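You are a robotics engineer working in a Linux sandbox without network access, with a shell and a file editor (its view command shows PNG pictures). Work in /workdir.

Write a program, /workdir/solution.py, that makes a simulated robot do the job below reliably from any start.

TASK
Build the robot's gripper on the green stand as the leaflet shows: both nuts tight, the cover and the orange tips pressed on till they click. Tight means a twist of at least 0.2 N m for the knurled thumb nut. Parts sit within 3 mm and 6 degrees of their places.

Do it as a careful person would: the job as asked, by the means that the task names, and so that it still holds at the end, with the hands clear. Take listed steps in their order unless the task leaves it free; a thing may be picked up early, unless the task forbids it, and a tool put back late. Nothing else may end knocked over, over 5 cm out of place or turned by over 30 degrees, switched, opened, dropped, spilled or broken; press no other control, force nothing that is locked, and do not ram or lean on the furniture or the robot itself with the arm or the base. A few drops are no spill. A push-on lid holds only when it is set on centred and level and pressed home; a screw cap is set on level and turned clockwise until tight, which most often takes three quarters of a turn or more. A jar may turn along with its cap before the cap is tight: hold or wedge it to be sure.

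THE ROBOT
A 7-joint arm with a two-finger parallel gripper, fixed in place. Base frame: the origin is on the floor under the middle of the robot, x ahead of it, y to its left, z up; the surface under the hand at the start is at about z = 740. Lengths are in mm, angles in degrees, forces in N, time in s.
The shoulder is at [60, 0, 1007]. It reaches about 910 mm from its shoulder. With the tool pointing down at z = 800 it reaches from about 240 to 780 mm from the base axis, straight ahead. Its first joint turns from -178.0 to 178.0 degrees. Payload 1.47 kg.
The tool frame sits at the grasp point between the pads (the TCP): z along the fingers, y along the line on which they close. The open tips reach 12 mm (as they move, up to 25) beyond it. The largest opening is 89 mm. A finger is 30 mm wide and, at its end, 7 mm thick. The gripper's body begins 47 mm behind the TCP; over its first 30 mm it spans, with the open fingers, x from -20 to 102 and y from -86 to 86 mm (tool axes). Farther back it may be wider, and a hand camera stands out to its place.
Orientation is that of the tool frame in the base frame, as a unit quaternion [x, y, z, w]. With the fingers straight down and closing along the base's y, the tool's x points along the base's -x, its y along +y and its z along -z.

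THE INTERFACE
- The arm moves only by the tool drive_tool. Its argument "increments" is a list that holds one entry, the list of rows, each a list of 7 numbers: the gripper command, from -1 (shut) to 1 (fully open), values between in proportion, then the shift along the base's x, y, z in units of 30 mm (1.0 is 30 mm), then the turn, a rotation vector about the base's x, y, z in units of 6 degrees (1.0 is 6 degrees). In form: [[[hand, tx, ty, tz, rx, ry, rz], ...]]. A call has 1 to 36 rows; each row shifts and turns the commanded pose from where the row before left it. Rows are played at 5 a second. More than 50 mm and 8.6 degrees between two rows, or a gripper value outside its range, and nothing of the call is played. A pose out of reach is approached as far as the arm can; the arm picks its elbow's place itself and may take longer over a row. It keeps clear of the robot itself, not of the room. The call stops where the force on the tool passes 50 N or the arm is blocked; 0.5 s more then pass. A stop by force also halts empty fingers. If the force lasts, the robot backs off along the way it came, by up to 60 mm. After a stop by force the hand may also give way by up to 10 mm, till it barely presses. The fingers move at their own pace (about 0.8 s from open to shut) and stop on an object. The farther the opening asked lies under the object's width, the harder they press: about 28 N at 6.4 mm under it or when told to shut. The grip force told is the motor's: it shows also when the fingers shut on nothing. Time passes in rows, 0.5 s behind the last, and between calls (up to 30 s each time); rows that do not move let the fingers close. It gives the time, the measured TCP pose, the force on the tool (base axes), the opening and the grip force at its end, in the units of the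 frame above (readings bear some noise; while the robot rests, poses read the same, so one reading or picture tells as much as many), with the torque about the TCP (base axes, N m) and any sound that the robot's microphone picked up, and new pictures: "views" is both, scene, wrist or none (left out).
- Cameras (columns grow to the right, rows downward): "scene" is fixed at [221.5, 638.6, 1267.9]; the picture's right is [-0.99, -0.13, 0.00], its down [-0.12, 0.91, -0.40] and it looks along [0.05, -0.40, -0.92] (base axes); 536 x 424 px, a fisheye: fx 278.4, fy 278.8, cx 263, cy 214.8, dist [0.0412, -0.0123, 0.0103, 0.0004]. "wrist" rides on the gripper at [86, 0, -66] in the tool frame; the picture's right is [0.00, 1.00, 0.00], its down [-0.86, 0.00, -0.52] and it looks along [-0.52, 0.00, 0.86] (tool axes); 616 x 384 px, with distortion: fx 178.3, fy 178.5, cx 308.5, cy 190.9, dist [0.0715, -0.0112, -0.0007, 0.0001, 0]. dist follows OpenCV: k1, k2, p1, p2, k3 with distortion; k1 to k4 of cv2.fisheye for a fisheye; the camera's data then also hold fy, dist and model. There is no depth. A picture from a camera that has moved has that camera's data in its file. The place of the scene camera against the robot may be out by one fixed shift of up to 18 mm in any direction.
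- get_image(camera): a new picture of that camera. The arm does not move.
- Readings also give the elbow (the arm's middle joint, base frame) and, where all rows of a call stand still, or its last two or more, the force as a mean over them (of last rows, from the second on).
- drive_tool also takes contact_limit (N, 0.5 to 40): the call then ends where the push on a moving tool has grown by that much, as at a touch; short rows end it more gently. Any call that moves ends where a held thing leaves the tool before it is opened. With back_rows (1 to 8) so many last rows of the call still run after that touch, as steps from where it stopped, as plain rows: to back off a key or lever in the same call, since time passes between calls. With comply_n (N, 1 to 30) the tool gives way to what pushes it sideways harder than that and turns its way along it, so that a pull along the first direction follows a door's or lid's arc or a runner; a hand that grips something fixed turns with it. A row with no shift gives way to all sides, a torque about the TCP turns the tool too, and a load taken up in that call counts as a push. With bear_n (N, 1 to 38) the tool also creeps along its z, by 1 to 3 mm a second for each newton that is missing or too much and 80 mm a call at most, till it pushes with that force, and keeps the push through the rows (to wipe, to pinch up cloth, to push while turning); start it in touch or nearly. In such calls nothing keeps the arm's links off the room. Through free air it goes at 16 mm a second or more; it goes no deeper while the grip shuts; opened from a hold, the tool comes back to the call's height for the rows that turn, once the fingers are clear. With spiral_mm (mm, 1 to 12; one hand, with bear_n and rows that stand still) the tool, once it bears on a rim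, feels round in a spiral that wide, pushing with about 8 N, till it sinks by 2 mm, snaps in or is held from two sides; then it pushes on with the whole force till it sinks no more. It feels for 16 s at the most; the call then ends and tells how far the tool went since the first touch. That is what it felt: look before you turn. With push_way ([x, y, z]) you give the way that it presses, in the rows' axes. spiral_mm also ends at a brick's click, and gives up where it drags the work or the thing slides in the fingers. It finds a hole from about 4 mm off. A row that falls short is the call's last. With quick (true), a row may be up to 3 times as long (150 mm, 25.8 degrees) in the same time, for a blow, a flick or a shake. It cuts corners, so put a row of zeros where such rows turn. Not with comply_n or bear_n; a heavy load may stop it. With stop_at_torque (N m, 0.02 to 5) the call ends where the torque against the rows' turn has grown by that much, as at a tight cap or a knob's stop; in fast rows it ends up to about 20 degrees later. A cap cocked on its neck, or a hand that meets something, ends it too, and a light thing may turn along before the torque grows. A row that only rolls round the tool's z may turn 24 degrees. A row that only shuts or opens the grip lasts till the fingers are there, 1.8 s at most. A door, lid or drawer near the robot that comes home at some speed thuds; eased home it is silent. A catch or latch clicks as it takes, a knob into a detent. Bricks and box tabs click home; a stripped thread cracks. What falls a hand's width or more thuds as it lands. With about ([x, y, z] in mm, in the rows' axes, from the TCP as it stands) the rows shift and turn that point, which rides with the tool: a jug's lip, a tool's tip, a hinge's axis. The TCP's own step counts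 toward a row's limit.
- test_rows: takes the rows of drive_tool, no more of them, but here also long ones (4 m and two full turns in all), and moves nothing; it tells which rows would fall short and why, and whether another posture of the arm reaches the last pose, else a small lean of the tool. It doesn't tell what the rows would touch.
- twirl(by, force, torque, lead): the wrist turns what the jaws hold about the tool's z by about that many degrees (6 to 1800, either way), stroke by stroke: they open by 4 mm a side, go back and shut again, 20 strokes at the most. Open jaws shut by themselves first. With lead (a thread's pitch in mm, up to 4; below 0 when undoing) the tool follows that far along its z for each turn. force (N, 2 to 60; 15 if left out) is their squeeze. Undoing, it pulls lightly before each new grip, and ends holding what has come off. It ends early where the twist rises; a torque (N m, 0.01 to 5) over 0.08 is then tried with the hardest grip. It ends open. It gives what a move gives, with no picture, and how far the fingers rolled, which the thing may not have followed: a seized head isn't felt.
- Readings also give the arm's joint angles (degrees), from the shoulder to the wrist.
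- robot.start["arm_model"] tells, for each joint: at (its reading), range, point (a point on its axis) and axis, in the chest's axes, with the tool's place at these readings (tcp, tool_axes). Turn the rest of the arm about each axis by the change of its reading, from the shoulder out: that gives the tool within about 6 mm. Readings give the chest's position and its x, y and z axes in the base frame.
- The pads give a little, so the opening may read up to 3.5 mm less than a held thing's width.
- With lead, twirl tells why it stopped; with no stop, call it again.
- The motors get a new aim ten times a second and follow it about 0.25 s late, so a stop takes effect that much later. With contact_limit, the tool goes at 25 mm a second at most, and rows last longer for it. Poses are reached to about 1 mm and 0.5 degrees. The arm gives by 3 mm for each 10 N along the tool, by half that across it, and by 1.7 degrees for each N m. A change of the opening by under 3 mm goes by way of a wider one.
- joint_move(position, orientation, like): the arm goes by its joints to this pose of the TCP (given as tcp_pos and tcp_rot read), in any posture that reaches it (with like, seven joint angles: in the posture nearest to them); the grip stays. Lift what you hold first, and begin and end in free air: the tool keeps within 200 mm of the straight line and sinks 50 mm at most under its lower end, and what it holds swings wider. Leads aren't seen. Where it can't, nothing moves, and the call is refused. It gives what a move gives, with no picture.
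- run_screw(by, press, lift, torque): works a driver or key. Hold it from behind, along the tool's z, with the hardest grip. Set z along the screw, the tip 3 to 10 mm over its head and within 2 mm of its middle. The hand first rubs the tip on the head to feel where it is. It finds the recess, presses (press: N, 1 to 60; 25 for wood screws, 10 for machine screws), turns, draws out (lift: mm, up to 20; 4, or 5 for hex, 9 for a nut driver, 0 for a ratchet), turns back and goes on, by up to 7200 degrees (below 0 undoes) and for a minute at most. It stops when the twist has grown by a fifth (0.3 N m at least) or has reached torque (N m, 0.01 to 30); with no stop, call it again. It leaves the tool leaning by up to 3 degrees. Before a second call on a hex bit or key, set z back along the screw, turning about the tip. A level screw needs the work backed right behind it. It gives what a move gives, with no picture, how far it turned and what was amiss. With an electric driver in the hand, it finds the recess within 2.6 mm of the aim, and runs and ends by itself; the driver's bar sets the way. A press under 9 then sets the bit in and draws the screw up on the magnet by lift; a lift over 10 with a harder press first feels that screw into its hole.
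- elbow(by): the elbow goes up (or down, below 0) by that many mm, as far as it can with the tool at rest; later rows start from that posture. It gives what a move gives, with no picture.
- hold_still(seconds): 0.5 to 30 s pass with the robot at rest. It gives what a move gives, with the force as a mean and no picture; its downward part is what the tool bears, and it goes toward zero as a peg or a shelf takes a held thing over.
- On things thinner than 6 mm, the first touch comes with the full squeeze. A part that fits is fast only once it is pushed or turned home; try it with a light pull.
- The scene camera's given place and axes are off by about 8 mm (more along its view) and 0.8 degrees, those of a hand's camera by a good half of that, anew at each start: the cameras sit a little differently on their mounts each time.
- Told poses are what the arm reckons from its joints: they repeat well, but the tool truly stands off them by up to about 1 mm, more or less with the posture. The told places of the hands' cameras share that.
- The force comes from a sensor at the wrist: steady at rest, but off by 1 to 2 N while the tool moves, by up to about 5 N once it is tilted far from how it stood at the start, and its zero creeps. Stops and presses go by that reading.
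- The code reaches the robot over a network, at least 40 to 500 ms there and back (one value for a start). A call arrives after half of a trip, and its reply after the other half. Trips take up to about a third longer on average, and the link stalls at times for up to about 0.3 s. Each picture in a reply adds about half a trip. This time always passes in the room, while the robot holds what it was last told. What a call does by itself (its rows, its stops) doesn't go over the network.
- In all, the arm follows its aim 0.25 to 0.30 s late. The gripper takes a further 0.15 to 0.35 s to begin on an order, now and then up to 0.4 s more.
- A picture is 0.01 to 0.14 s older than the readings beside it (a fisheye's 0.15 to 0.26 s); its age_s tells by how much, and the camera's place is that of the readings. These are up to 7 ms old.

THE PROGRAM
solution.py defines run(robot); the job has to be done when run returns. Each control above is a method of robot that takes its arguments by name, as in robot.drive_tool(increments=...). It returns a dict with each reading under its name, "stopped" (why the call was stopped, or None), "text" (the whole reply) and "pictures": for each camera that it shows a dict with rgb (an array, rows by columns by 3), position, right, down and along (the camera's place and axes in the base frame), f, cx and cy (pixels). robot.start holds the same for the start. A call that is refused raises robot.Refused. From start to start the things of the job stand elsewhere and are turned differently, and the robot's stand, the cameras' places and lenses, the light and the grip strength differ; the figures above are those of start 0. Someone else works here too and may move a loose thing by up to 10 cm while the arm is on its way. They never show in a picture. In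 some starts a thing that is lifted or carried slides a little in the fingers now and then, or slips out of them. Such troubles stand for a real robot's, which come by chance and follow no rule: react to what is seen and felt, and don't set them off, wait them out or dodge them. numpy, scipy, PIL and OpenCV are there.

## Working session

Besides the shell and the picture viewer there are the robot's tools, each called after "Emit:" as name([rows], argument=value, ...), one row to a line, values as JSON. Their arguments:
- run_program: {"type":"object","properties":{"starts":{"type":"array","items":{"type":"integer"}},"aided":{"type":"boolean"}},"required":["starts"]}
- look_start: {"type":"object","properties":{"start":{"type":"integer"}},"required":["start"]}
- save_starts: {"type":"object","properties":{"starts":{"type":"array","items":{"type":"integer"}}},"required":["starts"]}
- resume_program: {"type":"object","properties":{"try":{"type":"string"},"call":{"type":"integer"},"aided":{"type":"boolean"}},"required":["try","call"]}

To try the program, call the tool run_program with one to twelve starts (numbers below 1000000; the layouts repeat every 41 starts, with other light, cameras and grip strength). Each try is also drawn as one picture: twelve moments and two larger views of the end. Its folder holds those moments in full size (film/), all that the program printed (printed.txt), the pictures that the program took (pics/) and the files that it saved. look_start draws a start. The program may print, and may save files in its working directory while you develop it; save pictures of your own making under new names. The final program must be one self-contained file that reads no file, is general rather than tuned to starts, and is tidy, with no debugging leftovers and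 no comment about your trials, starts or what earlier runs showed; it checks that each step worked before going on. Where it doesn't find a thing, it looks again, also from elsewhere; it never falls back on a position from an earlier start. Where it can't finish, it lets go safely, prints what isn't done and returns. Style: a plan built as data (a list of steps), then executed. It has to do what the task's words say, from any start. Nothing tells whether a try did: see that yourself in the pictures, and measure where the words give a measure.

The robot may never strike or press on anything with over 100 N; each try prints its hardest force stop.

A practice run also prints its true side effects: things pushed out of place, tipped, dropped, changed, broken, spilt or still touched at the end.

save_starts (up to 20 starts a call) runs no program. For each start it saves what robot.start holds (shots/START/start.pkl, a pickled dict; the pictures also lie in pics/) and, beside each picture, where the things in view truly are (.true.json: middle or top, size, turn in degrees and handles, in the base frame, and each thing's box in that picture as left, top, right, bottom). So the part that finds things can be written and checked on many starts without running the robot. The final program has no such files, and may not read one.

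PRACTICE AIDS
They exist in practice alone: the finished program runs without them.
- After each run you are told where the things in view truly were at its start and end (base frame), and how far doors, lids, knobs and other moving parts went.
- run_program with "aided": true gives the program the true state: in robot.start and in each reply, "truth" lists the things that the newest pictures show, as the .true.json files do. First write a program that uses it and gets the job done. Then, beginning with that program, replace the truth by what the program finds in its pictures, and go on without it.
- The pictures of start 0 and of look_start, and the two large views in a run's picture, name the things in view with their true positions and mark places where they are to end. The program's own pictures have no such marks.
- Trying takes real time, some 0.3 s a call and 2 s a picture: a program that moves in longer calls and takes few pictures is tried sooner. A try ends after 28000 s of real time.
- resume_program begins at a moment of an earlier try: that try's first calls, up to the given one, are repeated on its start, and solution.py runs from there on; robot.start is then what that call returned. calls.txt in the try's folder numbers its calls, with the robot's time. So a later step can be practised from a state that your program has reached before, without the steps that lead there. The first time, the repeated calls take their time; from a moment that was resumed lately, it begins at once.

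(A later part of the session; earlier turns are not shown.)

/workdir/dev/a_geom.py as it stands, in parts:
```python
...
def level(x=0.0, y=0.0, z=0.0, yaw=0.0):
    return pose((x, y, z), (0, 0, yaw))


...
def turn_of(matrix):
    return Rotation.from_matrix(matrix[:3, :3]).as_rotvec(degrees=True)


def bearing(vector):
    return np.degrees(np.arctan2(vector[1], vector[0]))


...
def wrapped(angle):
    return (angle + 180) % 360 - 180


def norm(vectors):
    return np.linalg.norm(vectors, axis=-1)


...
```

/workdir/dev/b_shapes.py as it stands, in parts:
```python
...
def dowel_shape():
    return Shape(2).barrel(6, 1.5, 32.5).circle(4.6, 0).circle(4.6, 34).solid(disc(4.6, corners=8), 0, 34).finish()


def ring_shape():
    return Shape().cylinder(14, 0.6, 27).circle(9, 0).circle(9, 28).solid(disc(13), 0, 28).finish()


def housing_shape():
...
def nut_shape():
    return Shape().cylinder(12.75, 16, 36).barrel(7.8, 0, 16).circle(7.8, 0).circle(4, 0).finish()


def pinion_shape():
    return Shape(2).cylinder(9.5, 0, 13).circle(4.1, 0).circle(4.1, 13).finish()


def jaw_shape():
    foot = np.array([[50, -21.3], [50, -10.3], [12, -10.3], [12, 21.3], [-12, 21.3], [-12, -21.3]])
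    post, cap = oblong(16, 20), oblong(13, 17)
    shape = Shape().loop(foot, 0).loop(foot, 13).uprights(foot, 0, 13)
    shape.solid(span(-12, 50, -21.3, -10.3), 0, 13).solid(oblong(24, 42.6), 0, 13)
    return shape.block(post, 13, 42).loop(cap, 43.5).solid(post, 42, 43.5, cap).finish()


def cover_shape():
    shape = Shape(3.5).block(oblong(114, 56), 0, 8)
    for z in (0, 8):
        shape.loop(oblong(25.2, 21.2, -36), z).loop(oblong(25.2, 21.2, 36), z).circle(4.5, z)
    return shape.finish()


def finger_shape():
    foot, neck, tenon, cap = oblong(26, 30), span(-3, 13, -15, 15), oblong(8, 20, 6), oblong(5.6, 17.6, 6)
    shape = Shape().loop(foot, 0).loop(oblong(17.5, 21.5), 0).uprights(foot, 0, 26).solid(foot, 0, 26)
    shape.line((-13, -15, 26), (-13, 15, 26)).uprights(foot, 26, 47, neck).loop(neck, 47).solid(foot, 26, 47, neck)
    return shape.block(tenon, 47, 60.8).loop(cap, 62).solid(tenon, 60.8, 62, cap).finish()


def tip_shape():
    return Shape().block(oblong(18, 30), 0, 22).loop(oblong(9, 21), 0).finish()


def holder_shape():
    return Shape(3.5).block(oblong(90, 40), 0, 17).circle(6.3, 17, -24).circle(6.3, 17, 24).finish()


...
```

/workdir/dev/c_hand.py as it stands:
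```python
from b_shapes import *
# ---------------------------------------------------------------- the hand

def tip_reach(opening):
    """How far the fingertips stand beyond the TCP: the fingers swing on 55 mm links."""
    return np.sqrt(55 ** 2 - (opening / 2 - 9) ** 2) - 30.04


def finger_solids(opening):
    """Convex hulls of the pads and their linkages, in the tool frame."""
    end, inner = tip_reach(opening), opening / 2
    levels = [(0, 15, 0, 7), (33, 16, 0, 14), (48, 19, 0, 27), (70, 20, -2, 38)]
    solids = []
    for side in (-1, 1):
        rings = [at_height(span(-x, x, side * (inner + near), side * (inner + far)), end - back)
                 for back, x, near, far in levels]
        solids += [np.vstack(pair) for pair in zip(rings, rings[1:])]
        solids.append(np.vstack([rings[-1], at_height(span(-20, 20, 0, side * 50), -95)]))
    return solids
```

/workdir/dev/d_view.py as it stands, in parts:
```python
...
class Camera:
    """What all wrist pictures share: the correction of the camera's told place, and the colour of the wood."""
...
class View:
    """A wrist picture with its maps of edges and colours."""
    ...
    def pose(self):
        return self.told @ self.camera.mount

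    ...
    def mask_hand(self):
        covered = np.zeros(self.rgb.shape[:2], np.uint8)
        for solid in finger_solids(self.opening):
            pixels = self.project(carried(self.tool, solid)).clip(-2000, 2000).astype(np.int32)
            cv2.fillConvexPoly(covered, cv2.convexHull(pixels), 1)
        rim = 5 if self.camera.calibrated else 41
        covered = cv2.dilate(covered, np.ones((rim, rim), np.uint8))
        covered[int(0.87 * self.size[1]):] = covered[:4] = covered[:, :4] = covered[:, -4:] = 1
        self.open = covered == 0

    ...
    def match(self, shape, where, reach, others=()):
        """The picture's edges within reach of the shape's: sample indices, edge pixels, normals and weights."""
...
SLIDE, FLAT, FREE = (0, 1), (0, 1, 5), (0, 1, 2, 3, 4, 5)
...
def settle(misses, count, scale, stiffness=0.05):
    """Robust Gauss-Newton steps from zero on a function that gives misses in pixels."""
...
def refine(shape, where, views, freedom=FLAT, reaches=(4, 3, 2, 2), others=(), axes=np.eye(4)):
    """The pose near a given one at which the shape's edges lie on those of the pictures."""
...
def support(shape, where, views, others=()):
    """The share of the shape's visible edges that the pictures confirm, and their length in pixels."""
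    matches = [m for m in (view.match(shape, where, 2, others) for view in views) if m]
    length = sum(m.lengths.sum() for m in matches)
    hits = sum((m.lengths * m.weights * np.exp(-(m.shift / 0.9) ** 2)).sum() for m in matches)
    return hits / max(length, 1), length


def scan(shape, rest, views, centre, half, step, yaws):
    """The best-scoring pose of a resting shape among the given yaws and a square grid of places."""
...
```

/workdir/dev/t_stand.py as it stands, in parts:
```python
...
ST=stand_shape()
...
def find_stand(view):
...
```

Emit:
run_program(starts=[1,14,23,27,30,34], aided=true)

```text
start 1: the program ran to its end; ended at 61 s after 37 calls; force stops 0; side effects: none; picture: runs/015_start1/film.png
truly, at the start (base frame, mm): brass centring ring middle [1.0, 561.0, 754.0], turned -55.0 degrees; steel dowel pin middle [118.0, 669.0, 762.0], turned 63.0 degrees; steel dowel pin middle [161.0, 647.0, 762.0], turned 63.0 degrees; black gripper housing middle [166.0, 480.0, 764.0], turned -127.0 degrees; brass pinion middle [391.0, 460.0, 747.0], turned 164.0 degrees; toothed steel jaw middle [255.0, 637.0, 762.0], turned 32.0 degrees; aluminium gripper finger middle [519.0, 372.0, 771.0], turned -97.0 degrees; toothed steel jaw middle [397.0, 186.0, 762.0], turned -143.0 degrees; aluminium gripper finger middle [435.0, 94.0, 771.0], turned 95.0 degrees; blue gripper cover middle [510.0, 210.0, 756.0], turned -48.0 degrees; knurled thumb nut middle [245.0, 746.0, 758.0], turned -18.0 degrees; orange grip tip middle [358.0, 538.0, 751.0], turned 85.0 degrees; knurled thumb nut middle [84.0, 623.0, 758.0], turned 115.0 degrees; orange grip tip middle [440.0, 422.0, 751.0], turned -169.0 degrees; gripper leaflet middle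 [505.0, 602.0, 873.0], turned -45.0 degrees; dowel block middle [140.0, 658.0, 748.0], turned -27.0 degrees
truly, at the end (base frame, mm): brass centring ring middle [1.0, 561.0, 754.0], turned -55.0 degrees; black gripper housing middle [166.0, 480.0, 764.0], turned -127.0 degrees; toothed steel jaw middle [255.0, 637.0, 762.0], turned 32.0 degrees; aluminium gripper finger middle [519.0, 372.0, 771.0], turned -97.0 degrees; toothed steel jaw middle [397.0, 186.0, 762.0], turned -143.0 degrees; aluminium gripper finger middle [435.0, 94.0, 771.0], turned 95.0 degrees; blue gripper cover middle [510.0, 210.0, 756.0], turned -48.0 degrees; knurled thumb nut middle [245.0, 746.0, 758.0], turned -18.0 degrees; orange grip tip middle [358.0, 538.0, 751.0], turned 85.0 degrees; orange grip tip middle [440.0, 422.0, 751.0], turned -169.0 degrees; cover rest middle [510.0, 210.0, 746.0], turned -48.0 degrees; bare collet chuck middle [629.0, 90.0, 789.0], turned -52.0 degrees
over 8.3 [48.1, -16.6, 9.6, 132.9, 4.3, 48.7, -3.3] [30.9, -20.1, 1303.0] None
cal 10.7 [46.2, 2.6, 10.9, 127.5, -0.6, 49.7, 0.5] [98.0, 54.1, 1296.9] None
cal 16.0 [36.9, 20.3, 16.8, 111.9, -8.1, 48.8, -118.8] [169.8, 102.2, 1263.9] None
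cal 19.5 [40.1, 7.3, 12.1, 121.9, -2.0, 50.7, -63.9] [120.1, 64.9, 1291.1] None
cal 26.4 [65.8, 19.4, -4.5, 112.1, 1.9, 48.5, 123.2] [123.9, 132.0, 1265.9] None
cal 30.0 [59.2, 7.4, 3.0, 121.4, -0.4, 51.3, 65.5] [104.2, 78.8, 1291.0] None
survey 34.3 [72.4, -23.1, 4.4, 151.1, 2.2, 47.5, -1.4] [36.0, -63.1, 1297.2] None
survey 38.6 [79.0, -2.3, 13.7, 143.4, 1.6, 16.0, -1.4] [55.1, 41.0, 1302.1] None
survey 41.3 [74.7, 23.1, 5.4, 115.5, -8.0, 10.6, 6.2] [97.8, 157.9, 1256.0] None
survey 44.0 [62.2, 10.2, 4.6, 134.5, -3.1, 4.3, 2.3] [105.2, 93.2, 1286.1] None
survey 46.7 [51.4, 2.0, -0.7, 140.9, 0.9, 11.2, -0.8] [100.0, 48.9, 1298.1] None
survey 49.4 [41.7, 4.1, -8.2, 139.7, 1.4, 8.6, -1.2] [119.1, 42.9, 1295.9] None
survey 52.1 [31.5, 14.7, -12.1, 128.3, 16.5, 6.5, -13.0] [171.0, 55.0, 1277.0] None
survey 55.0 [30.7, -18.2, -23.8, 149.1, -12.2, 37.9, 9.2] [31.2, -42.0, 1300.1] None
survey 57.7 [40.1, -32.4, -12.3, 154.9, -7.9, 57.2, 6.9] [-20.0, -82.0, 1282.2] None
survey 60.2 [56.9, -35.3, -3.0, 157.4, -2.3, 57.9, 1.9] [-7.0, -108.1, 1276.0] None
{'stopped': None, 'text': 'would fall short: row 12, 13, 14 (row 12: the arm is stretched; short by 5.0 mm and 0.0 degrees; no clear posture reaches the last pose from here)', 'would fall short': 'row 12, 13, 14 (row 12: the arm is stretched; short by 5.0 mm and 0.0 degrees; no clear posture reaches the last pose from here)'}
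{'stopped': None, 'text': 'would fall short: row 5 (row 5: joint 2, 4 at its end (1 is at the shoulder); short by 10.0 mm and 0.0 degrees; another posture of the arm reaches the last pose)', 'would fall short': 'row 5 (row 5: joint 2, 4 at its end (1 is at the shoulder); short by 10.0 mm and 0.0 degrees; another posture of the arm reaches the last pose)'}
{'stopped': None, 'text': 'every row is in reach', 'every row is in reach': ''}

start 14: the program ran to its end; ended at 60 s after 37 calls; force stops 0; side effects: none; picture: runs/015_start14/film.png
truly, at the start (base frame, mm): brass centring ring middle [265.0, 334.0, 754.0], turned -11.0 degrees; black gripper housing middle [216.0, 497.0, 764.0], turned -138.0 degrees; brass pinion middle [339.0, 400.0, 747.0], turned 112.0 degrees; toothed steel jaw middle [239.0, 417.0, 762.0], turned 46.0 degrees; aluminium gripper finger middle [422.0, 309.0, 771.0], turned 38.0 degrees; toothed steel jaw middle [448.0, 508.0, 762.0], turned 41.0 degrees; aluminium gripper finger middle [434.0, 155.0, 771.0], turned 52.0 degrees; blue gripper cover middle [544.0, 224.0, 756.0], turned -52.0 degrees; knurled thumb nut middle [325.0, 706.0, 758.0], turned -146.0 degrees; orange grip tip middle [739.0, 235.0, 751.0], turned 36.0 degrees; knurled thumb nut middle [504.0, 411.0, 758.0], turned -66.0 degrees; orange grip tip middle [382.0, 238.0, 751.0], turned -172.0 degrees; cover rest middle [544.0, 224.0, 746.0], turned -52.0 degrees; bare collet chuck middle [700.0, 91.0, 789.0], turned -52.0 degrees; gripper leaflet middle [575.0, 602.0, 873.0], turned -45.0 degrees; green marker ring middle [643.0, -23.0, 747.0], turned 45.0 degrees
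truly, at the end (base frame, mm): brass centring ring middle [265.0, 334.0, 754.0], turned -11.0 degrees; steel dowel pin middle [107.0, 522.0, 762.0], turned 35.0 degrees; black gripper housing middle [216.0, 497.0, 764.0], turned -138.0 degrees; brass pinion middle [339.0, 400.0, 747.0], turned 112.0 degrees; toothed steel jaw middle [239.0, 417.0, 762.0], turned 46.0 degrees; aluminium gripper finger middle [422.0, 309.0, 771.0], turned 38.0 degrees; toothed steel jaw middle [448.0, 508.0, 762.0], turned 41.0 degrees; aluminium gripper finger middle [434.0, 155.0, 771.0], turned 52.0 degrees; blue gripper cover middle [544.0, 224.0, 756.0], turned -52.0 degrees; orange grip tip middle [739.0, 235.0, 751.0], turned 36.0 degrees; knurled thumb nut middle [504.0, 411.0, 758.0], turned -66.0 degrees; orange grip tip middle [382.0, 238.0, 751.0], turned -172.0 degrees; cover rest middle [544.0, 224.0, 746.0], turned -52.0 degrees; dowel block middle [93.0, 542.0, 748.0], turned -55.0 degrees
over 8.8 [28.8, -8.5, 22.2, 124.7, 4.2, 48.1, -3.2] [55.1, 20.0, 1304.2] None
cal 11.1 [29.2, 11.7, 22.9, 116.9, -5.6, 52.5, 4.3] [143.0, 70.1, 1283.8] None
cal 16.4 [16.4, 32.6, 36.2, 99.2, -22.7, 55.6, -109.8] [237.0, 84.9, 1230.9] None
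cal 19.8 [18.9, 17.5, 29.8, 110.5, -10.4, 54.5, -57.6] [175.9, 67.2, 1273.1] None
cal 26.6 [52.6, 27.5, 3.3, 99.7, -1.7, 52.9, 125.2] [167.9, 146.0, 1242.9] None
cal 29.9 [43.8, 15.5, 12.9, 111.0, -4.2, 53.7, 67.7] [144.0, 97.1, 1275.9] None
survey 34.1 [50.8, -19.2, 17.5, 149.8, 8.7, 39.7, -6.7] [16.9, -28.1, 1300.0] None
survey 38.2 [56.5, -0.3, 28.5, 142.0, 0.7, 14.4, -0.1] [64.0, 51.0, 1299.9] None
survey 40.9 [61.8, 26.9, 12.8, 109.9, -18.6, 13.1, 13.4] [134.2, 163.0, 1245.0] None
survey 43.6 [49.1, 16.2, 10.9, 126.2, -14.4, 7.0, 11.0] [137.9, 105.9, 1274.1] None
survey 46.0 [36.0, 12.0, 8.8, 131.8, -8.2, 5.8, 6.4] [145.1, 72.1, 1282.9] None
survey 48.4 [26.0, 14.9, 3.6, 127.7, -5.0, 6.3, 3.8] [172.2, 57.8, 1277.1] None
survey 51.0 [15.7, 24.5, 0.6, 113.1, -1.1, 11.2, 0.8] [222.9, 45.9, 1252.0] None
survey 54.4 [9.4, -3.0, -2.9, 143.7, -0.1, 17.1, 0.4] [97.0, 3.0, 1302.0] None
survey 57.1 [19.2, -19.7, 4.5, 150.0, 2.7, 42.1, -2.3] [12.1, -12.0, 1301.0] None
survey 59.7 [32.4, -25.5, 13.6, 151.4, 7.2, 50.9, -5.7] [-14.0, -33.0, 1293.1] None
{'stopped': None, 'text': 'would fall short: row 11, 12 (row 11: the arm is stretched; short by 39.0 mm and 0.0 degrees; no clear posture reaches the last pose from here)', 'would fall short': 'row 11, 12 (row 11: the arm is stretched; short by 39.0 mm and 0.0 degrees; no clear posture reaches the last pose from here)'}
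{'stopped': None, 'text': 'would fall short: row 6 (row 6: joint 2, 4 at its end (1 is at the shoulder); short by 10.0 mm and 0.0 degrees; another posture of the arm reaches the last pose)', 'would fall short': 'row 6 (row 6: joint 2, 4 at its end (1 is at the shoulder); short by 10.0 mm and 0.0 degrees; another posture of the arm reaches the last pose)'}
{'stopped': None, 'text': 'every row is in reach', 'every row is in reach': ''}

start 23: the program ran to its end; ended at 70 s after 37 calls; force stops 0; side effects: none; picture: runs/015_start23/film.png
truly, at the start (base frame, mm): brass centring ring middle [259.0, 381.0, 754.0], turned 45.0 degrees; steel dowel pin middle [172.0, 534.0, 762.0], turned 68.0 degrees; steel dowel pin middle [217.0, 517.0, 762.0], turned 68.0 degrees; black gripper housing middle [77.0, 458.0, 764.0], turned -77.0 degrees; brass pinion middle [385.0, 100.0, 747.0], turned 49.0 degrees; toothed steel jaw middle [234.0, 322.0, 762.0], turned 154.0 degrees; aluminium gripper finger middle [298.0, 168.0, 771.0], turned 47.0 degrees; toothed steel jaw middle [537.0, 33.0, 762.0], turned -84.0 degrees; aluminium gripper finger middle [376.0, 203.0, 771.0], turned -175.0 degrees; blue gripper cover middle [572.0, 153.0, 756.0], turned -81.0 degrees; knurled thumb nut middle [345.0, 514.0, 758.0], turned 4.0 degrees; orange grip tip middle [558.0, 276.0, 751.0], turned 28.0 degrees; knurled thumb nut middle [276.0, 685.0, 758.0], turned -49.0 degrees; orange grip tip middle [736.0, 149.0, 751.0], turned -80.0 degrees; dowel block middle [195.0, 525.0, 748.0], turned -22.0 degrees; gripper leaflet middle [561.0, 530.0, 873.0], turned -47.0 degrees
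truly, at the end (base frame, mm): brass centring ring middle [259.0, 381.0, 754.0], turned 45.0 degrees; black gripper housing middle [77.0, 458.0, 764.0], turned -77.0 degrees; brass pinion middle [385.0, 100.0, 747.0], turned 49.0 degrees; toothed steel jaw middle [234.0, 322.0, 762.0], turned 154.0 degrees; aluminium gripper finger middle [298.0, 168.0, 771.0], turned 47.0 degrees; toothed steel jaw middle [537.0, 33.0, 762.0], turned -84.0 degrees; aluminium gripper finger middle [376.0, 203.0, 771.0], turned -175.0 degrees; blue gripper cover middle [572.0, 153.0, 756.0], turned -81.0 degrees; knurled thumb nut middle [345.0, 514.0, 758.0], turned 4.0 degrees; orange grip tip middle [558.0, 276.0, 751.0], turned 28.0 degrees; knurled thumb nut middle [276.0, 685.0, 758.0], turned -49.0 degrees; orange grip tip middle [736.0, 149.0, 751.0], turned -80.0 degrees; cover rest middle [572.0, 153.0, 746.0], turned -81.0 degrees; gripper leaflet middle [561.0, 530.0, 873.0], turned -47.0 degrees
over 10.8 [49.0, -18.4, -3.0, 134.8, -1.0, 48.5, 0.8] [34.2, -33.9, 1302.0] None
cal 13.5 [48.3, 1.7, -2.4, 128.5, 0.0, 49.9, 0.0] [102.1, 44.0, 1298.1] None
cal 19.2 [37.3, 18.5, 4.3, 113.4, -2.2, 48.2, -123.2] [171.2, 90.0, 1268.0] None
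cal 23.2 [41.2, 6.0, -0.4, 123.1, -0.1, 50.5, -65.3] [123.0, 53.9, 1293.1] None
cal 30.5 [63.7, 19.1, -14.1, 113.0, 5.8, 48.7, 120.7] [135.1, 124.1, 1267.0] None
cal 34.4 [58.2, 6.2, -7.1, 123.2, 1.1, 50.3, 64.5] [110.1, 68.0, 1293.0] None
survey 38.9 [70.8, -30.0, -6.4, 153.6, -4.0, 56.6, 3.2] [32.1, -97.9, 1287.0] None
survey 42.2 [81.8, -15.7, 2.4, 149.0, 1.3, 34.8, -0.9] [54.1, -28.0, 1302.9] None
survey 45.5 [76.5, 15.4, -2.9, 127.2, 2.4, 6.4, -1.6] [93.0, 123.9, 1276.1] None
survey 48.8 [66.7, 5.4, -8.2, 138.8, 4.0, 7.3, -3.1] [97.9, 69.9, 1294.3] None
survey 51.7 [56.9, 3.0, -15.8, 140.3, 3.8, 10.4, -3.0] [108.1, 47.1, 1296.9] None
survey 54.6 [42.3, 11.0, -15.9, 133.8, 16.4, 4.6, -12.8] [148.0, 61.0, 1285.0] None
survey 57.9 [30.5, 24.5, -18.8, 114.4, 24.7, 12.3, -18.4] [212.0, 70.0, 1253.2] None
survey 62.5 [34.8, -3.0, -36.1, 143.3, -4.2, 16.7, 3.0] [100.0, -9.9, 1302.1] None
survey 65.7 [39.7, -25.0, -24.3, 150.6, -13.6, 48.8, 10.7] [11.9, -68.1, 1292.9] None
survey 68.6 [52.5, -35.5, -13.7, 156.8, -9.3, 58.0, 7.8] [-8.1, -109.1, 1275.0] None
{'stopped': None, 'text': 'would fall short: row 12, 13, 14 (row 12: the arm is stretched; short by 6.0 mm and 0.0 degrees; no clear posture reaches the last pose from here)', 'would fall short': 'row 12, 13, 14 (row 12: the arm is stretched; short by 6.0 mm and 0.0 degrees; no clear posture reaches the last pose from here)'}
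{'stopped': None, 'text': 'would fall short: row 5 (row 5: joint 2, 4 at its end (1 is at the shoulder); short by 10.0 mm and 0.0 degrees; another posture of the arm reaches the last pose)', 'would fall short': 'row 5 (row 5: joint 2, 4 at its end (1 is at the shoulder); short by 10.0 mm and 0.0 degrees; another posture of the arm reaches the last pose)'}
{'stopped': None, 'text': 'every row is in reach', 'every row is in reach': ''}

start 27: the program ran to its end; ended at 68 s after 37 calls; force stops 0; side effects: none; picture: runs/015_start27/film.png
truly, at the start (base frame, mm): brass centring ring middle [335.0, 343.0, 754.0], turned 138.0 degrees; steel dowel pin middle [222.0, 722.0, 762.0], turned 58.0 degrees; steel dowel pin middle [263.0, 697.0, 762.0], turned 58.0 degrees; black gripper housing middle [114.0, 637.0, 764.0], turned -42.0 degrees; brass pinion middle [288.0, 513.0, 747.0], turned -68.0 degrees; toothed steel jaw middle [532.0, 207.0, 762.0], turned 90.0 degrees; aluminium gripper finger middle [697.0, 448.0, 771.0], turned -158.0 degrees; toothed steel jaw middle [203.0, 511.0, 762.0], turned 32.0 degrees; aluminium gripper finger middle [704.0, 326.0, 771.0], turned 107.0 degrees; blue gripper cover middle [567.0, 352.0, 756.0], turned -49.0 degrees; knurled thumb nut middle [142.0, 713.0, 758.0], turned -72.0 degrees; orange grip tip middle [431.0, 356.0, 751.0], turned 77.0 degrees; knurled thumb nut middle [381.0, 489.0, 758.0], turned 32.0 degrees; orange grip tip middle [399.0, 437.0, 751.0], turned -121.0 degrees
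truly, at the end (base frame, mm): brass centring ring middle [335.0, 343.0, 754.0], turned 138.0 degrees; steel dowel pin middle [222.0, 722.0, 762.0], turned 58.0 degrees; steel dowel pin middle [263.0, 697.0, 762.0], turned 58.0 degrees; black gripper housing middle [114.0, 637.0, 764.0], turned -42.0 degrees; brass pinion middle [288.0, 513.0, 747.0], turned -68.0 degrees; toothed steel jaw middle [532.0, 207.0, 762.0], turned 90.0 degrees; aluminium gripper finger middle [697.0, 448.0, 771.0], turned -158.0 degrees; toothed steel jaw middle [203.0, 511.0, 762.0], turned 32.0 degrees; aluminium gripper finger middle [704.0, 326.0, 771.0], turned 107.0 degrees; blue gripper cover middle [567.0, 352.0, 756.0], turned -49.0 degrees; knurled thumb nut middle [142.0, 713.0, 758.0], turned -72.0 degrees; orange grip tip middle [431.0, 356.0, 751.0], turned 77.0 degrees; knurled thumb nut middle [381.0, 489.0, 758.0], turned 32.0 degrees; orange grip tip middle [399.0, 437.0, 751.0], turned -121.0 degrees; cover rest middle [567.0, 352.0, 746.0], turned -49.0 degrees; gripper leaflet middle [524.0, 682.0, 873.0], turned -35.0 degrees
over 9.2 [83.9, 13.3, -30.5, 101.6, 9.0, 52.0, -5.8] [97.9, 108.2, 1282.0] None
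cal 11.9 [77.7, 32.7, -28.5, 89.1, 16.6, 62.8, -9.9] [126.8, 187.1, 1228.9] None
cal 17.5 [53.5, 49.6, -3.3, 63.0, 2.8, 67.6, -125.0] [216.0, 205.0, 1156.9] None
cal 21.3 [62.5, 35.7, -15.5, 81.1, 10.1, 64.3, -69.8] [170.0, 182.0, 1214.8] None
cal 28.4 [81.8, 56.7, -42.4, 62.2, 36.3, 72.9, 107.8] [132.9, 258.0, 1134.9] None
cal 32.2 [85.4, 40.4, -37.2, 80.4, 25.1, 67.5, 49.9] [109.1, 218.9, 1202.9] None
survey 37.3 [98.9, 4.7, -27.9, 139.6, 9.5, 8.6, -7.1] [73.1, 72.9, 1294.9] None
survey 40.4 [100.1, 20.2, -15.5, 120.3, 20.8, 10.1, -16.2] [47.8, 148.9, 1264.1] None
survey 43.5 [86.1, 48.3, -15.6, 74.5, 20.5, 28.3, -11.6] [91.2, 250.9, 1164.0] None
survey 48.1 [80.4, 34.6, -18.3, 98.5, 25.6, 18.6, -17.7] [111.0, 202.0, 1220.0] None
survey 51.9 [72.1, 29.1, -21.9, 107.7, 30.0, 15.7, -21.6] [135.9, 170.2, 1239.0] None
survey 55.8 [59.6, 30.0, -23.7, 106.7, 32.5, 16.5, -23.3] [173.0, 151.8, 1237.1] None
survey 58.9 [47.7, 38.4, -27.5, 94.7, 36.1, 22.4, -23.6] [224.9, 144.9, 1207.9] None
survey 62.0 [59.5, 8.9, -39.5, 137.3, 26.3, 6.9, -20.3] [132.0, 57.0, 1290.0] None
survey 65.0 [79.9, -8.1, -47.5, 144.5, -14.3, 21.5, 10.6] [97.0, -13.1, 1301.9] None
survey 67.7 [88.3, -7.7, -36.6, 144.8, -11.6, 22.8, 8.8] [90.9, 1.0, 1303.0] None
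{'stopped': None, 'text': 'would fall short: row 8, 9 (row 8: the arm is stretched; short by 25.0 mm and 1.0 degrees; no clear posture reaches the last pose from here)', 'would fall short': 'row 8, 9 (row 8: the arm is stretched; short by 25.0 mm and 1.0 degrees; no clear posture reaches the last pose from here)'}
{'stopped': None, 'text': 'would fall short: row 8 (row 8: joint 2, 4 at its end (1 is at the shoulder); short by 12.0 mm and 0.0 degrees; another posture of the arm reaches the last pose)', 'would fall short': 'row 8 (row 8: joint 2, 4 at its end (1 is at the shoulder); short by 12.0 mm and 0.0 degrees; another posture of the arm reaches the last pose)'}
{'stopped': None, 'text': 'every row is in reach', 'every row is in reach': ''}

start 30: the program ran to its end; ended at 79 s after 37 calls; force stops 0; side effects: none; picture: runs/015_start30/film.png
truly, at the start (base frame, mm): brass centring ring middle [290.0, 283.0, 754.0], turned -65.0 degrees; steel dowel pin middle [507.0, 400.0, 762.0], turned -4.0 degrees; steel dowel pin middle [503.0, 352.0, 762.0], turned -4.0 degrees; black gripper housing middle [368.0, 247.0, 764.0], turned -100.0 degrees; brass pinion middle [583.0, -51.0, 747.0], turned 130.0 degrees; toothed steel jaw middle [355.0, 2.0, 762.0], turned 137.0 degrees; aluminium gripper finger middle [594.0, -249.0, 771.0], turned 111.0 degrees; toothed steel jaw middle [318.0, -88.0, 762.0], turned -2.0 degrees; aluminium gripper finger middle [473.0, -172.0, 771.0], turned 40.0 degrees; blue gripper cover middle [385.0, -199.0, 756.0], turned -81.0 degrees; knurled thumb nut middle [550.0, 249.0, 758.0], turned -123.0 degrees; orange grip tip middle [426.0, -79.0, 751.0], turned -154.0 degrees; knurled thumb nut middle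 [555.0, 58.0, 758.0], turned -107.0 degrees; orange grip tip middle [589.0, 138.0, 751.0], turned 3.0 degrees; cover rest middle [385.0, -199.0, 746.0], turned -81.0 degrees; gripper leaflet middle [724.0, 94.0, 873.0], turned -88.0 degrees
truly, at the end (base frame, mm): brass centring ring middle [290.0, 283.0, 754.0], turned -65.0 degrees; black gripper housing middle [368.0, 247.0, 764.0], turned -100.0 degrees; brass pinion middle [583.0, -51.0, 747.0], turned 130.0 degrees; toothed steel jaw middle [355.0, 2.0, 762.0], turned 137.0 degrees; aluminium gripper finger middle [594.0, -249.0, 771.0], turned 111.0 degrees; toothed steel jaw middle [318.0, -88.0, 762.0], turned -2.0 degrees; aluminium gripper finger middle [473.0, -172.0, 771.0], turned 40.0 degrees; blue gripper cover middle [385.0, -199.0, 756.0], turned -81.0 degrees; knurled thumb nut middle [550.0, 249.0, 758.0], turned -123.0 degrees; orange grip tip middle [426.0, -79.0, 751.0], turned -154.0 degrees; knurled thumb nut middle [555.0, 58.0, 758.0], turned -107.0 degrees; orange grip tip middle [589.0, 138.0, 751.0], turned 3.0 degrees; cover rest middle [385.0, -199.0, 746.0], turned -81.0 degrees; gripper leaflet middle [724.0, 94.0, 873.0], turned -88.0 degrees; dowel block middle [505.0, 376.0, 748.0], turned -94.0 degrees; bare collet chuck middle [459.0, -381.0, 789.0], turned -97.0 degrees
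over 10.9 [28.8, -33.3, -16.0, 145.2, -12.1, 52.2, 9.5] [-37.0, -70.0, 1279.8] None
cal 14.2 [30.5, -11.6, -21.2, 142.1, -5.4, 48.7, 4.1] [60.1, -22.1, 1304.0] None
cal 20.6 [27.4, 7.8, -24.1, 129.1, 5.0, 43.6, -129.4] [147.2, 21.1, 1291.0] None
cal 25.1 [27.3, -5.8, -24.1, 136.4, -3.0, 49.1, -63.7] [86.0, -10.9, 1302.9] None
cal 33.0 [39.6, 7.9, -25.3, 129.0, 4.8, 43.9, 122.1] [142.0, 38.0, 1291.0] None
cal 37.6 [38.4, -6.1, -22.9, 136.8, -3.3, 48.8, 68.4] [85.9, -5.2, 1303.0] None
survey 42.7 [52.9, -37.3, -19.3, 156.9, -13.8, 59.8, 12.2] [-9.1, -120.9, 1269.9] None
survey 46.6 [67.2, -16.6, -17.4, 149.0, -7.6, 35.7, 5.2] [60.9, -38.9, 1302.0] None
survey 50.6 [53.8, 12.4, -15.7, 131.8, 16.7, 5.6, -13.3] [138.0, 82.0, 1281.9] None
survey 54.4 [49.2, -5.8, -28.7, 144.7, -6.6, 20.1, 4.9] [90.1, -3.8, 1303.1] None
survey 58.2 [39.0, -15.5, -37.9, 147.4, -17.9, 31.5, 13.0] [50.1, -48.8, 1300.1] None
survey 61.8 [27.5, -11.3, -46.1, 145.4, -17.9, 25.8, 13.5] [58.0, -43.9, 1300.9] None
survey 65.5 [11.0, 10.5, -41.1, 135.8, 32.1, 7.4, -25.3] [157.0, -16.1, 1288.0] None
survey 69.5 [0.9, -31.8, -47.1, 149.4, -30.4, 51.2, 23.7] [-64.0, -40.0, 1275.0] None
survey 73.2 [8.9, -42.0, -33.8, 156.1, -24.6, 63.4, 21.4] [-97.2, -53.9, 1253.9] None
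survey 76.9 [29.4, -39.0, -24.5, 156.9, -17.3, 60.5, 15.0] [-57.2, -91.0, 1264.9] None
{'stopped': None, 'text': 'would fall short: row 12, 13, 14 (row 12: the arm is stretched; short by 4.0 mm and 0.0 degrees; no clear posture reaches the last pose from here)', 'would fall short': 'row 12, 13, 14 (row 12: the arm is stretched; short by 4.0 mm and 0.0 degrees; no clear posture reaches the last pose from here)'}
{'stopped': None, 'text': 'would fall short: row 5 (row 5: joint 2, 4 at its end (1 is at the shoulder); short by 10.0 mm and 0.0 degrees; another posture of the arm reaches the last pose)', 'would fall short': 'row 5 (row 5: joint 2, 4 at its end (1 is at the shoulder); short by 10.0 mm and 0.0 degrees; another posture of the arm reaches the last pose)'}
{'stopped': None, 'text': 'every row is in reach', 'every row is in reach': ''}

start 34: the program ran to its end; ended at 64 s after 37 calls; force stops 0; side effects: none; picture: runs/015_start34/film.png
truly, at the start (base frame, mm): brass centring ring middle [638.0, 440.0, 754.0], turned -176.0 degrees; steel dowel pin middle [433.0, 361.0, 762.0], turned 1.0 degrees; steel dowel pin middle [434.0, 313.0, 762.0], turned 1.0 degrees; black gripper housing middle [345.0, 315.0, 764.0], turned -81.0 degrees; brass pinion middle [539.0, -135.0, 747.0], turned 78.0 degrees; toothed steel jaw middle [305.0, -36.0, 762.0], turned 27.0 degrees; aluminium gripper finger middle [412.0, 16.0, 771.0], turned -18.0 degrees; toothed steel jaw middle [334.0, -265.0, 762.0], turned -118.0 degrees; aluminium gripper finger middle [576.0, -200.0, 771.0], turned 149.0 degrees; blue gripper cover middle [442.0, -176.0, 756.0], turned -122.0 degrees; knurled thumb nut middle [592.0, 343.0, 758.0], turned -11.0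 degrees; orange grip tip middle [376.0, -60.0, 751.0], turned -78.0 degrees; knurled thumb nut middle [505.0, 357.0, 758.0], turned -141.0 degrees; orange grip tip middle [517.0, -73.0, 751.0], turned -87.0 degrees; dowel block middle [433.0, 337.0, 748.0], turned -89.0 degrees
truly, at the end (base frame, mm): brass centring ring middle [638.0, 440.0, 754.0], turned -176.0 degrees; steel dowel pin middle [434.0, 313.0, 762.0], turned 1.0 degrees; black gripper housing middle [345.0, 315.0, 764.0], turned -81.0 degrees; brass pinion middle [539.0, -135.0, 747.0], turned 78.0 degrees; toothed steel jaw middle [305.0, -36.0, 762.0], turned 27.0 degrees; aluminium gripper finger middle [412.0, 16.0, 771.0], turned -18.0 degrees; toothed steel jaw middle [334.0, -265.0, 762.0], turned -118.0 degrees; aluminium gripper finger middle [576.0, -200.0, 771.0], turned 149.0 degrees; blue gripper cover middle [442.0, -176.0, 756.0], turned -122.0 degrees; knurled thumb nut middle [592.0, 343.0, 758.0], turned -11.0 degrees; orange grip tip middle [376.0, -60.0, 751.0], turned -78.0 degrees; knurled thumb nut middle [505.0, 357.0, 758.0], turned -141.0 degrees; orange grip tip middle [517.0, -73.0, 751.0], turned -87.0 degrees; cover rest middle [442.0, -176.0, 746.0], turned -122.0 degrees; dowel block middle [433.0, 337.0, 748.0], turned -89.0 degrees; gripper leaflet middle [733.0, 69.0, 873.0], turned -90.0 degrees
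over 10.9 [9.1, -30.9, 1.0, 144.4, 0.7, 51.7, -0.9] [-43.9, -16.1, 1285.1] None
cal 13.1 [8.0, -10.1, 1.0, 141.5, 0.2, 48.4, 0.3] [60.0, 1.1, 1305.0] None
cal 18.4 [5.8, 8.1, -2.3, 128.0, 0.1, 44.1, -125.7] [153.1, 7.0, 1290.0] None
cal 21.9 [6.3, -4.9, -3.4, 136.0, -0.7, 48.8, -65.2] [86.9, 0.0, 1303.1] None
cal 28.8 [13.9, 8.1, 0.4, 127.9, -0.2, 44.2, 125.5] [150.0, 23.0, 1289.9] None
cal 32.3 [13.0, -5.1, 1.7, 136.2, 0.7, 48.7, 65.4] [85.1, 7.0, 1303.0] None
survey 36.4 [33.8, -36.0, -1.5, 157.8, -1.3, 57.7, 1.3] [-47.0, -72.8, 1275.0] None
survey 40.7 [43.6, -15.7, 6.5, 148.6, 2.6, 35.9, -1.6] [35.1, -16.1, 1303.0] None
survey 45.1 [33.5, 11.8, 2.2, 132.3, -1.2, 4.7, 0.8] [152.1, 62.9, 1283.0] None
survey 47.8 [23.3, -4.3, -2.5, 144.1, -1.1, 19.7, 0.7] [88.9, 10.0, 1302.8] None
survey 50.3 [16.2, -12.4, -14.8, 147.8, -5.7, 29.1, 3.8] [51.0, -16.9, 1304.0] None
survey 52.8 [5.3, -7.9, -23.4, 145.5, -6.6, 23.3, 4.9] [69.0, -19.8, 1304.0] None
survey 55.6 [-7.4, 9.0, -23.8, 136.6, 18.2, 4.8, -14.1] [150.0, -33.0, 1289.1] None
survey 58.6 [-16.3, -24.5, -30.7, 149.9, -17.2, 46.5, 13.2] [-24.0, -3.0, 1292.0] None
survey 61.1 [-6.2, -37.9, -20.0, 157.1, -14.2, 59.7, 12.3] [-82.1, -3.0, 1269.2] None
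survey 64.0 [12.7, -36.1, -8.9, 157.6, -6.3, 58.2, 5.3] [-65.9, -36.7, 1273.9] None
{'stopped': None, 'text': 'would fall short: row 12, 13, 14 (row 12: the arm is stretched; short by 5.0 mm and 0.0 degrees; no clear posture reaches the last pose from here)', 'would fall short': 'row 12, 13, 14 (row 12: the arm is stretched; short by 5.0 mm and 0.0 degrees; no clear posture reaches the last pose from here)'}
{'stopped': None, 'text': 'would fall short: row 5 (row 5: joint 2, 4 at its end (1 is at the shoulder); short by 8.0 mm and 0.0 degrees; another posture of the arm reaches the last pose)', 'would fall short': 'row 5 (row 5: joint 2, 4 at its end (1 is at the shoulder); short by 8.0 mm and 0.0 degrees; another posture of the arm reaches the last pose)'}
{'stopped': None, 'text': 'every row is in reach', 'every row is in reach': ''}
```

```bash
cd /workdir; ls -la --time-style=full-iso runs/*/data.pkl; cat runs/*_start27/printed.txt
```

```text
-rw-r--r-- 1 agent agent 12115885 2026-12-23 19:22:23.755265897 +0000 runs/015_start1/data.pkl
-rw-r--r-- 1 agent agent 12116461 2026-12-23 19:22:22.675265851 +0000 runs/015_start14/data.pkl
-rw-r--r-- 1 agent agent 12116466 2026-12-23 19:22:28.535266099 +0000 runs/015_start23/data.pkl
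-rw-r--r-- 1 agent agent 12116813 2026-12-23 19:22:29.823266153 +0000 runs/015_start27/data.pkl
-rw-r--r-- 1 agent agent 12116907 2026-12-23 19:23:01.755267500 +0000 runs/015_start30/data.pkl
-rw-r--r-- 1 agent agent 12116476 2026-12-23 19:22:49.947267002 +0000 runs/015_start34/data.pkl
over 9.2 [83.9, 13.3, -30.5, 101.6, 9.0, 52.0, -5.8] [97.9, 108.2, 1282.0] None
cal 11.9 [77.7, 32.7, -28.5, 89.1, 16.6, 62.8, -9.9] [126.8, 187.1, 1228.9] None
cal 17.5 [53.5, 49.6, -3.3, 63.0, 2.8, 67.6, -125.0] [216.0, 205.0, 1156.9] None
cal 21.3 [62.5, 35.7, -15.5, 81.1, 10.1, 64.3, -69.8] [170.0, 182.0, 1214.8] None
cal 28.4 [81.8, 56.7, -42.4, 62.2, 36.3, 72.9, 107.8] [132.9, 258.0, 1134.9] None
cal 32.2 [85.4, 40.4, -37.2, 80.4, 25.1, 67.5, 49.9] [109.1, 218.9, 1202.9] None
survey 37.3 [98.9, 4.7, -27.9, 139.6, 9.5, 8.6, -7.1] [73.1, 72.9, 1294.9] None
survey 40.4 [100.1, 20.2, -15.5, 120.3, 20.8, 10.1, -16.2] [47.8, 148.9, 1264.1] None
survey 43.5 [86.1, 48.3, -15.6, 74.5, 20.5, 28.3, -11.6] [91.2, 250.9, 1164.0] None
survey 48.1 [80.4, 34.6, -18.3, 98.5, 25.6, 18.6, -17.7] [111.0, 202.0, 1220.0] None
survey 51.9 [72.1, 29.1, -21.9, 107.7, 30.0, 15.7, -21.6] [135.9, 170.2, 1239.0] None
survey 55.8 [59.6, 30.0, -23.7, 106.7, 32.5, 16.5, -23.3] [173.0, 151.8, 1237.1] None
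survey 58.9 [47.7, 38.4, -27.5, 94.7, 36.1, 22.4, -23.6] [224.9, 144.9, 1207.9] None
survey 62.0 [59.5, 8.9, -39.5, 137.3, 26.3, 6.9, -20.3] [132.0, 57.0, 1290.0] None
survey 65.0 [79.9, -8.1, -47.5, 144.5, -14.3, 21.5, 10.6] [97.0, -13.1, 1301.9] None
survey 67.7 [88.3, -7.7, -36.6, 144.8, -11.6, 22.8, 8.8] [90.9, 1.0, 1303.0] None
{'stopped': None, 'text': 'would fall short: row 8, 9 (row 8: the arm is stretched; short by 25.0 mm and 1.0 degrees; no clear posture reaches the last pose from here)', 'would fall short': 'row 8, 9 (row 8: the arm is stretched; short by 25.0 mm and 1.0 degrees; no clear posture reaches the last pose from here)'}
{'stopped': None, 'text': 'would fall short: row 8 (row 8: joint 2, 4 at its end (1 is at the shoulder); short by 12.0 mm and 0.0 degrees; another posture of the arm reaches the last pose)', 'would fall short': 'row 8 (row 8: joint 2, 4 at its end (1 is at the shoulder); short by 12.0 mm and 0.0 degrees; another posture of the arm reaches the last pose)'}
{'stopped': None, 'text': 'every row is in reach', 'every row is in reach': ''}
```

```bash
cd /workdir/dev && cat >> d_view.py <<'EOF'


def calibrate(shape, where, views):
    """Corrects the camera's mount so that all pictures agree on a fixed shape; gives the shape's pose."""
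    camera = views[0].camera
    guesses = []
    for view in views:
        guess = scan(shape, level(z=TABLE), [view], where[:2, 3], 24, 2, bearing(where[:, 0]) + np.arange(-3, 3.1, 1.5))[1]
        guesses.append(refine(shape, guess, [view], FREE))
    for reach in (2, 4, 3, 2, 2):
        matches = [m for m in (view.match(shape, guess, reach) for view, guess in zip(views, guesses)) if m]

        def trial(values):
            return where @ level(values[0], values[1], 0, values[2]), camera.mount @ pose(values[3:6], values[6:])

        def misses(values):
            return np.concatenate([m.misses(*trial(values)) for m in matches])

        where, camera.mount = trial(settle(misses, 9, 0.25 * reach if camera.calibrated else 5))
        camera.calibrated = True
        guesses = [where] * len(views)
    for view in views:
        view.mask_hand()
    return where
EOF
sed -i 's/        self.open = covered == 0/        self.open = covered == 0\n        self.edges = None/; /^        self.edges = None\n        self.mask_hand/d' d_view.py
cat > tl.py <<'EOF'
from e_arm import *
import pickle,glob,time,sys
from t_stand import find_stand,draw,ST
SH={'ring':(ring_shape(),0),'dowel pin':(dowel_shape(),0),'housing':(housing_shape(),0),'pinion':(pinion_shape(),0),'jaw':(jaw_shape(),-19),'gripper finger':(finger_shape(),0),'gripper cover':(cover_shape(),0),'thumb nut':(nut_shape(),0),'grip tip':(tip_shape(),0),'dowel block':(holder_shape(),0)}
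def load(s):
    D=pickle.load(open(sorted(glob.glob(f'../runs/*_start{s}/data.pkl'))[-1],'rb')); cam=Camera(D[0]['pictures']['wrist']); V=[View(d,cam) for d in D]
    S=find_stand(V[0])[2]
    if S[:2,1]@(S[:2,3]-[60,0])<0: S=S@level(yaw=180)
    S=calibrate(ST,S,[v for v,d in zip(V,D) if d['tag'] in('cal','over')])
    for v in V: v.mask_hand()
    T=[]
    for d in D:
        for t in d['truth']:
            if not any(t['name']==q['name'] and norm(np.array(t['centre'])-q['centre'])<3 for q in T): T.append(t)
    P=[]
    for t in T:
        for k,(sh,dx) in SH.items():
            if k in t['name'] and 'marker' not in t['name']: P.append((k,sh,level(*t['centre'][:2],t['foot_top_z'][0],t['yaw'])@level(dx)))
    return D,V,S,P,T
if __name__=='__main__':
  for s in map(int,sys.argv[1:]):
    t=time.time(); D,V,S,P,T=load(s); m=V[0].camera.mount
    print(s,S[:2,3].round(1),round(bearing(S[:,0]),2),m[:3,3].round(1),turn_of(m).round(2),round(time.time()-t,1))
    print('  ',[(refine(ST,S,[v])-S)[:2,3].round(1).tolist() for v in V[1:7]])
    for k,sh,w in P:
        vs=sorted(V[1:],key=lambda v:norm(v.eye-w[:3,3]))[:6]; r=refine(sh,w,vs); print('   %-15s'%k,(r-w)[:2,3].round(1),round(wrapped(bearing(r[:,0])-bearing(w[:,0])),1),np.round(support(sh,r,vs),2).tolist())
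EOF
python tl.py 1 14 23 27 30 34
```

```text
1 [332.3 430.5] -44.92 [ 8.2 -3.8  6.3] [-0.17  0.4  -0.12] 1.3
   [[-0.1, 0.4], [0.3, -0.3], [0.3, -0.3], [0.4, -0.5], [-0.6, 0.6], [-0.2, 0.2]]
   ring            [0.9 0.4] -11.2 [0.42, 609.3]
   dowel pin       [-0.  1.] -1.2 [0.47, 238.28]
   dowel pin       [-0.2  0.2] 0.4 [0.36, 205.52]
   housing         [-0.5  0.6] 0.2 [0.47, 3905.52]
   pinion          [-1.2  0.6] 10.7 [0.39, 843.04]
   jaw             [-0.2  1.3] -0.7 [0.48, 985.72]
   gripper finger  [0.4 0.9] 0.1 [0.46, 1507.23]
   jaw             [-0.4  0.8] 0.1 [0.45, 1902.38]
   gripper finger  [-0.   0.2] -1.7 [0.49, 1284.11]
   gripper cover   [-0.2 -0.2] 0.2 [0.45, 1219.28]
   thumb nut       [-0.3  0.7] 0.8 [0.57, 337.45]
   grip tip        [-0.5  0.9] 0.3 [0.65, 814.49]
   thumb nut       [-0.2  1. ] -0.9 [0.54, 525.41]
   grip tip        [-0.5  0.7] -0.4 [0.55, 962.37]
   dowel block     [-0.8  0.7] -0.3 [0.61, 1218.25]
14 [403.4 430.6] -44.73 [ 0.9 -3.3 -3.8] [-0.58  0.19 -0.38] 1.3
   [[0.0, 0.1], [0.2, 0.1], [0.1, -0.1], [0.2, -0.3], [0.0, 0.0], [-0.2, 0.1]]
   ring            [ 1.3 -0.7] -20.8 [0.46, 1136.11]
   housing         [0.3 0.6] 0.6 [0.48, 3972.99]
   pinion          [ 0.9 -0.1] 7.2 [0.42, 808.94]
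   jaw             [1.2 0.3] -0.1 [0.5, 2845.67]
   gripper finger  [1.1 1.3] -1.1 [0.56, 1685.63]
   jaw             [-0.5  0.5] 0.3 [0.56, 3115.53]
   gripper finger  [1.6 0.8] -0.7 [0.48, 1485.97]
   gripper cover   [ 1.2 -0.8] 0.4 [0.45, 1372.6]
   thumb nut       [0.4 0.2] 0.6 [0.49, 326.57]
   grip tip        [1.3 1.2] -1.0 [0.54, 572.27]
   thumb nut       [-0.   1.4] -0.2 [0.6, 809.6]
   grip tip        [1.1 1.1] -0.7 [0.55, 908.65]
   dowel pin       [ 0.5 -0.4] 0.4 [0.41, 286.85]
   dowel pin       [-0.5 -0.9] -0.4 [0.38, 209.09]
   dowel block     [ 1.1 -0.5] -0.4 [0.53, 1391.56]
23 [402.6 359.3] -44.94 [-1.2 -2.2  4.6] [-0.04  0.35  0.13] 1.3
   [[0.1, 0.1], [-0.0, -0.1], [-0.2, 0.3], [-0.0, -0.2], [-0.0, 0.0], [0.1, 0.1]]
   ring            [-0.2  0.3] -4.8 [0.55, 1014.68]
   dowel pin       [-0.3  0.7] 1.0 [0.63, 171.76]
   dowel pin       [-0.6 -0.2] -0.1 [0.47, 173.62]
   housing         [-0.1 -0.2] 0.3 [0.64, 3526.81]
   pinion          [-0.2  0.7] -0.7 [0.5, 529.85]
   jaw             [-1.  -0.8] -0.7 [0.69, 2769.32]
   gripper finger  [ 0.2 -0.6] 0.5 [0.65, 1463.61]
   jaw             [0.2 0.4] -0.2 [0.61, 1700.66]
   gripper finger  [-0.3  0.2] 0.2 [0.65, 2420.6]
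   gripper cover   [-0.8 -0.3] 0.6 [0.76, 1084.39]
   thumb nut       [-0.7  0.1] -2.4 [0.63, 509.53]
   grip tip        [-0.4  0.7] 0.8 [0.74, 565.31]
   thumb nut       [-0.9  0.2] 0.2 [0.63, 339.81]
   grip tip        [-0.3 -0.1] 0.3 [0.69, 635.25]
   dowel block     [-1.1  0.6] 0.4 [0.72, 1070.83]
27 [439.2 535.7] -44.86 [-1.7  0.4 -3.4] [-0.25  0.13 -0.23] 1.3
   [[0.0, -0.0], [0.1, 0.0], [0.0, 0.1], [0.0, -0.3], [0.0, -0.0], [-0.0, -0.1]]
   ring            [ 1.2 -1.3] -5.6 [0.69, 663.61]
   dowel pin       [ 0.5 -0.7] -0.3 [0.49, 249.45]
   dowel pin       [ 0.6 -0.6] 0.1 [0.54, 205.76]
   housing         [ 1.9 -0.6] -0.4 [0.66, 3254.83]
   pinion          [ 1.1 -0.9] 2.0 [0.59, 620.14]
   jaw             [ 2.1 -0.6] 1.3 [0.67, 1182.44]
   gripper finger  [1.  0.1] -1.9 [0.55, 1186.76]
   jaw             [ 1.5 -1.2] 0.6 [0.69, 1961.83]
   gripper finger  [ 1.4 -1. ] -0.4 [0.51, 1490.83]
   gripper cover   [ 0.1 -0.7] 0.2 [0.58, 1650.97]
   thumb nut       [ 0.9 -0.5] -0.7 [0.6, 621.37]
   grip tip        [ 0.5 -0.2] -0.2 [0.73, 877.57]
   thumb nut       [ 0.3 -0.4] 8.8 [0.8, 1009.93]
   grip tip        [ 0.9 -0.3] 0.4 [0.78, 942.48]
   dowel block     [ 1.1 -0.2] 0.7 [0.64, 1322.08]
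30 [489.   69.1] -89.75 [ 0.   2.1 -0.5] [-0.26  0.23 -0.73] 1.3
   [[0.1, 0.0], [0.0, 0.0], [-0.0, -0.2], [0.1, -0.0], [0.1, 0.0], [-0.1, 0.1]]
   ring            [-0.6 -0.2] 0.5 [0.66, 560.97]
   dowel pin       [-0.7 -0.4] 0.9 [0.48, 145.94]
   dowel pin       [0.  1.4] -0.9 [0.47, 185.04]
   housing         [-0.1 -0.6] 0.2 [0.6, 4612.45]
   pinion          [-0.2  0.5] 1.5 [0.56, 498.43]
   jaw             [ 0.5 -0.4] -0.4 [0.71, 2525.88]
   gripper finger  [-0.1 -0.4] -2.1 [0.46, 1138.97]
   jaw             [ 0.7 -1. ] 0.8 [0.66, 2316.92]
   gripper finger  [-1.8 -0.3] -1.9 [0.55, 822.49]
   gripper cover   [-0.4  0. ] -0.0 [0.6, 2253.04]
   thumb nut       [0.6 0.3] 1.0 [0.71, 300.08]
   grip tip        [0.4 0.6] -0.1 [0.61, 746.12]
   thumb nut       [-0.3  0.5] 2.3 [0.8, 1015.61]
   grip tip        [-0.6  0.8] -0.1 [0.74, 734.19]
   dowel block     [ 0.1 -0.2] 0.1 [0.59, 1016.3]
34 [489.7  68.7] -89.82 [2.2 2.1 4.1] [ 0.23 -0.23 -0.68] 1.3
   [[0.1, 0.1], [-0.0, -0.1], [-0.0, -0.1], [0.1, -0.2], [0.1, -0.3], [-0.0, 0.3]]
   ring            [0.1 0.3] 0.7 [0.72, 189.88]
   dowel pin       [0.2 0.3] 0.4 [0.38, 183.45]
   dowel pin       [ 0.5 -0.3] -1.7 [0.53, 130.71]
   housing         [ 1.2 -0.2] 0.0 [0.62, 3328.57]
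   pinion          [ 0.8 -0.9] -0.6 [0.56, 233.44]
   jaw             [ 1.  -1.4] 0.6 [0.61, 2074.04]
   gripper finger  [ 1.  -0.9] -0.1 [0.65, 2200.19]
   jaw             [ 1.1 -0.3] -0.2 [0.54, 1844.48]
   gripper finger  [ 0.8 -0.1] -1.7 [0.51, 1262.0]
   gripper cover   [ 0.  -0.2] 0.6 [0.57, 2314.05]
   thumb nut       [ 0.2 -0.8] -0.1 [0.47, 319.61]
   grip tip        [ 0.6 -0.2] 1.3 [0.61, 923.85]
   thumb nut       [-0.3  0.3] 0.5 [0.53, 385.96]
   grip tip        [0.8 0.2] 1.9 [0.58, 644.8]
   dowel block     [ 0.7 -0.4] 0.1 [0.69, 965.21]
```

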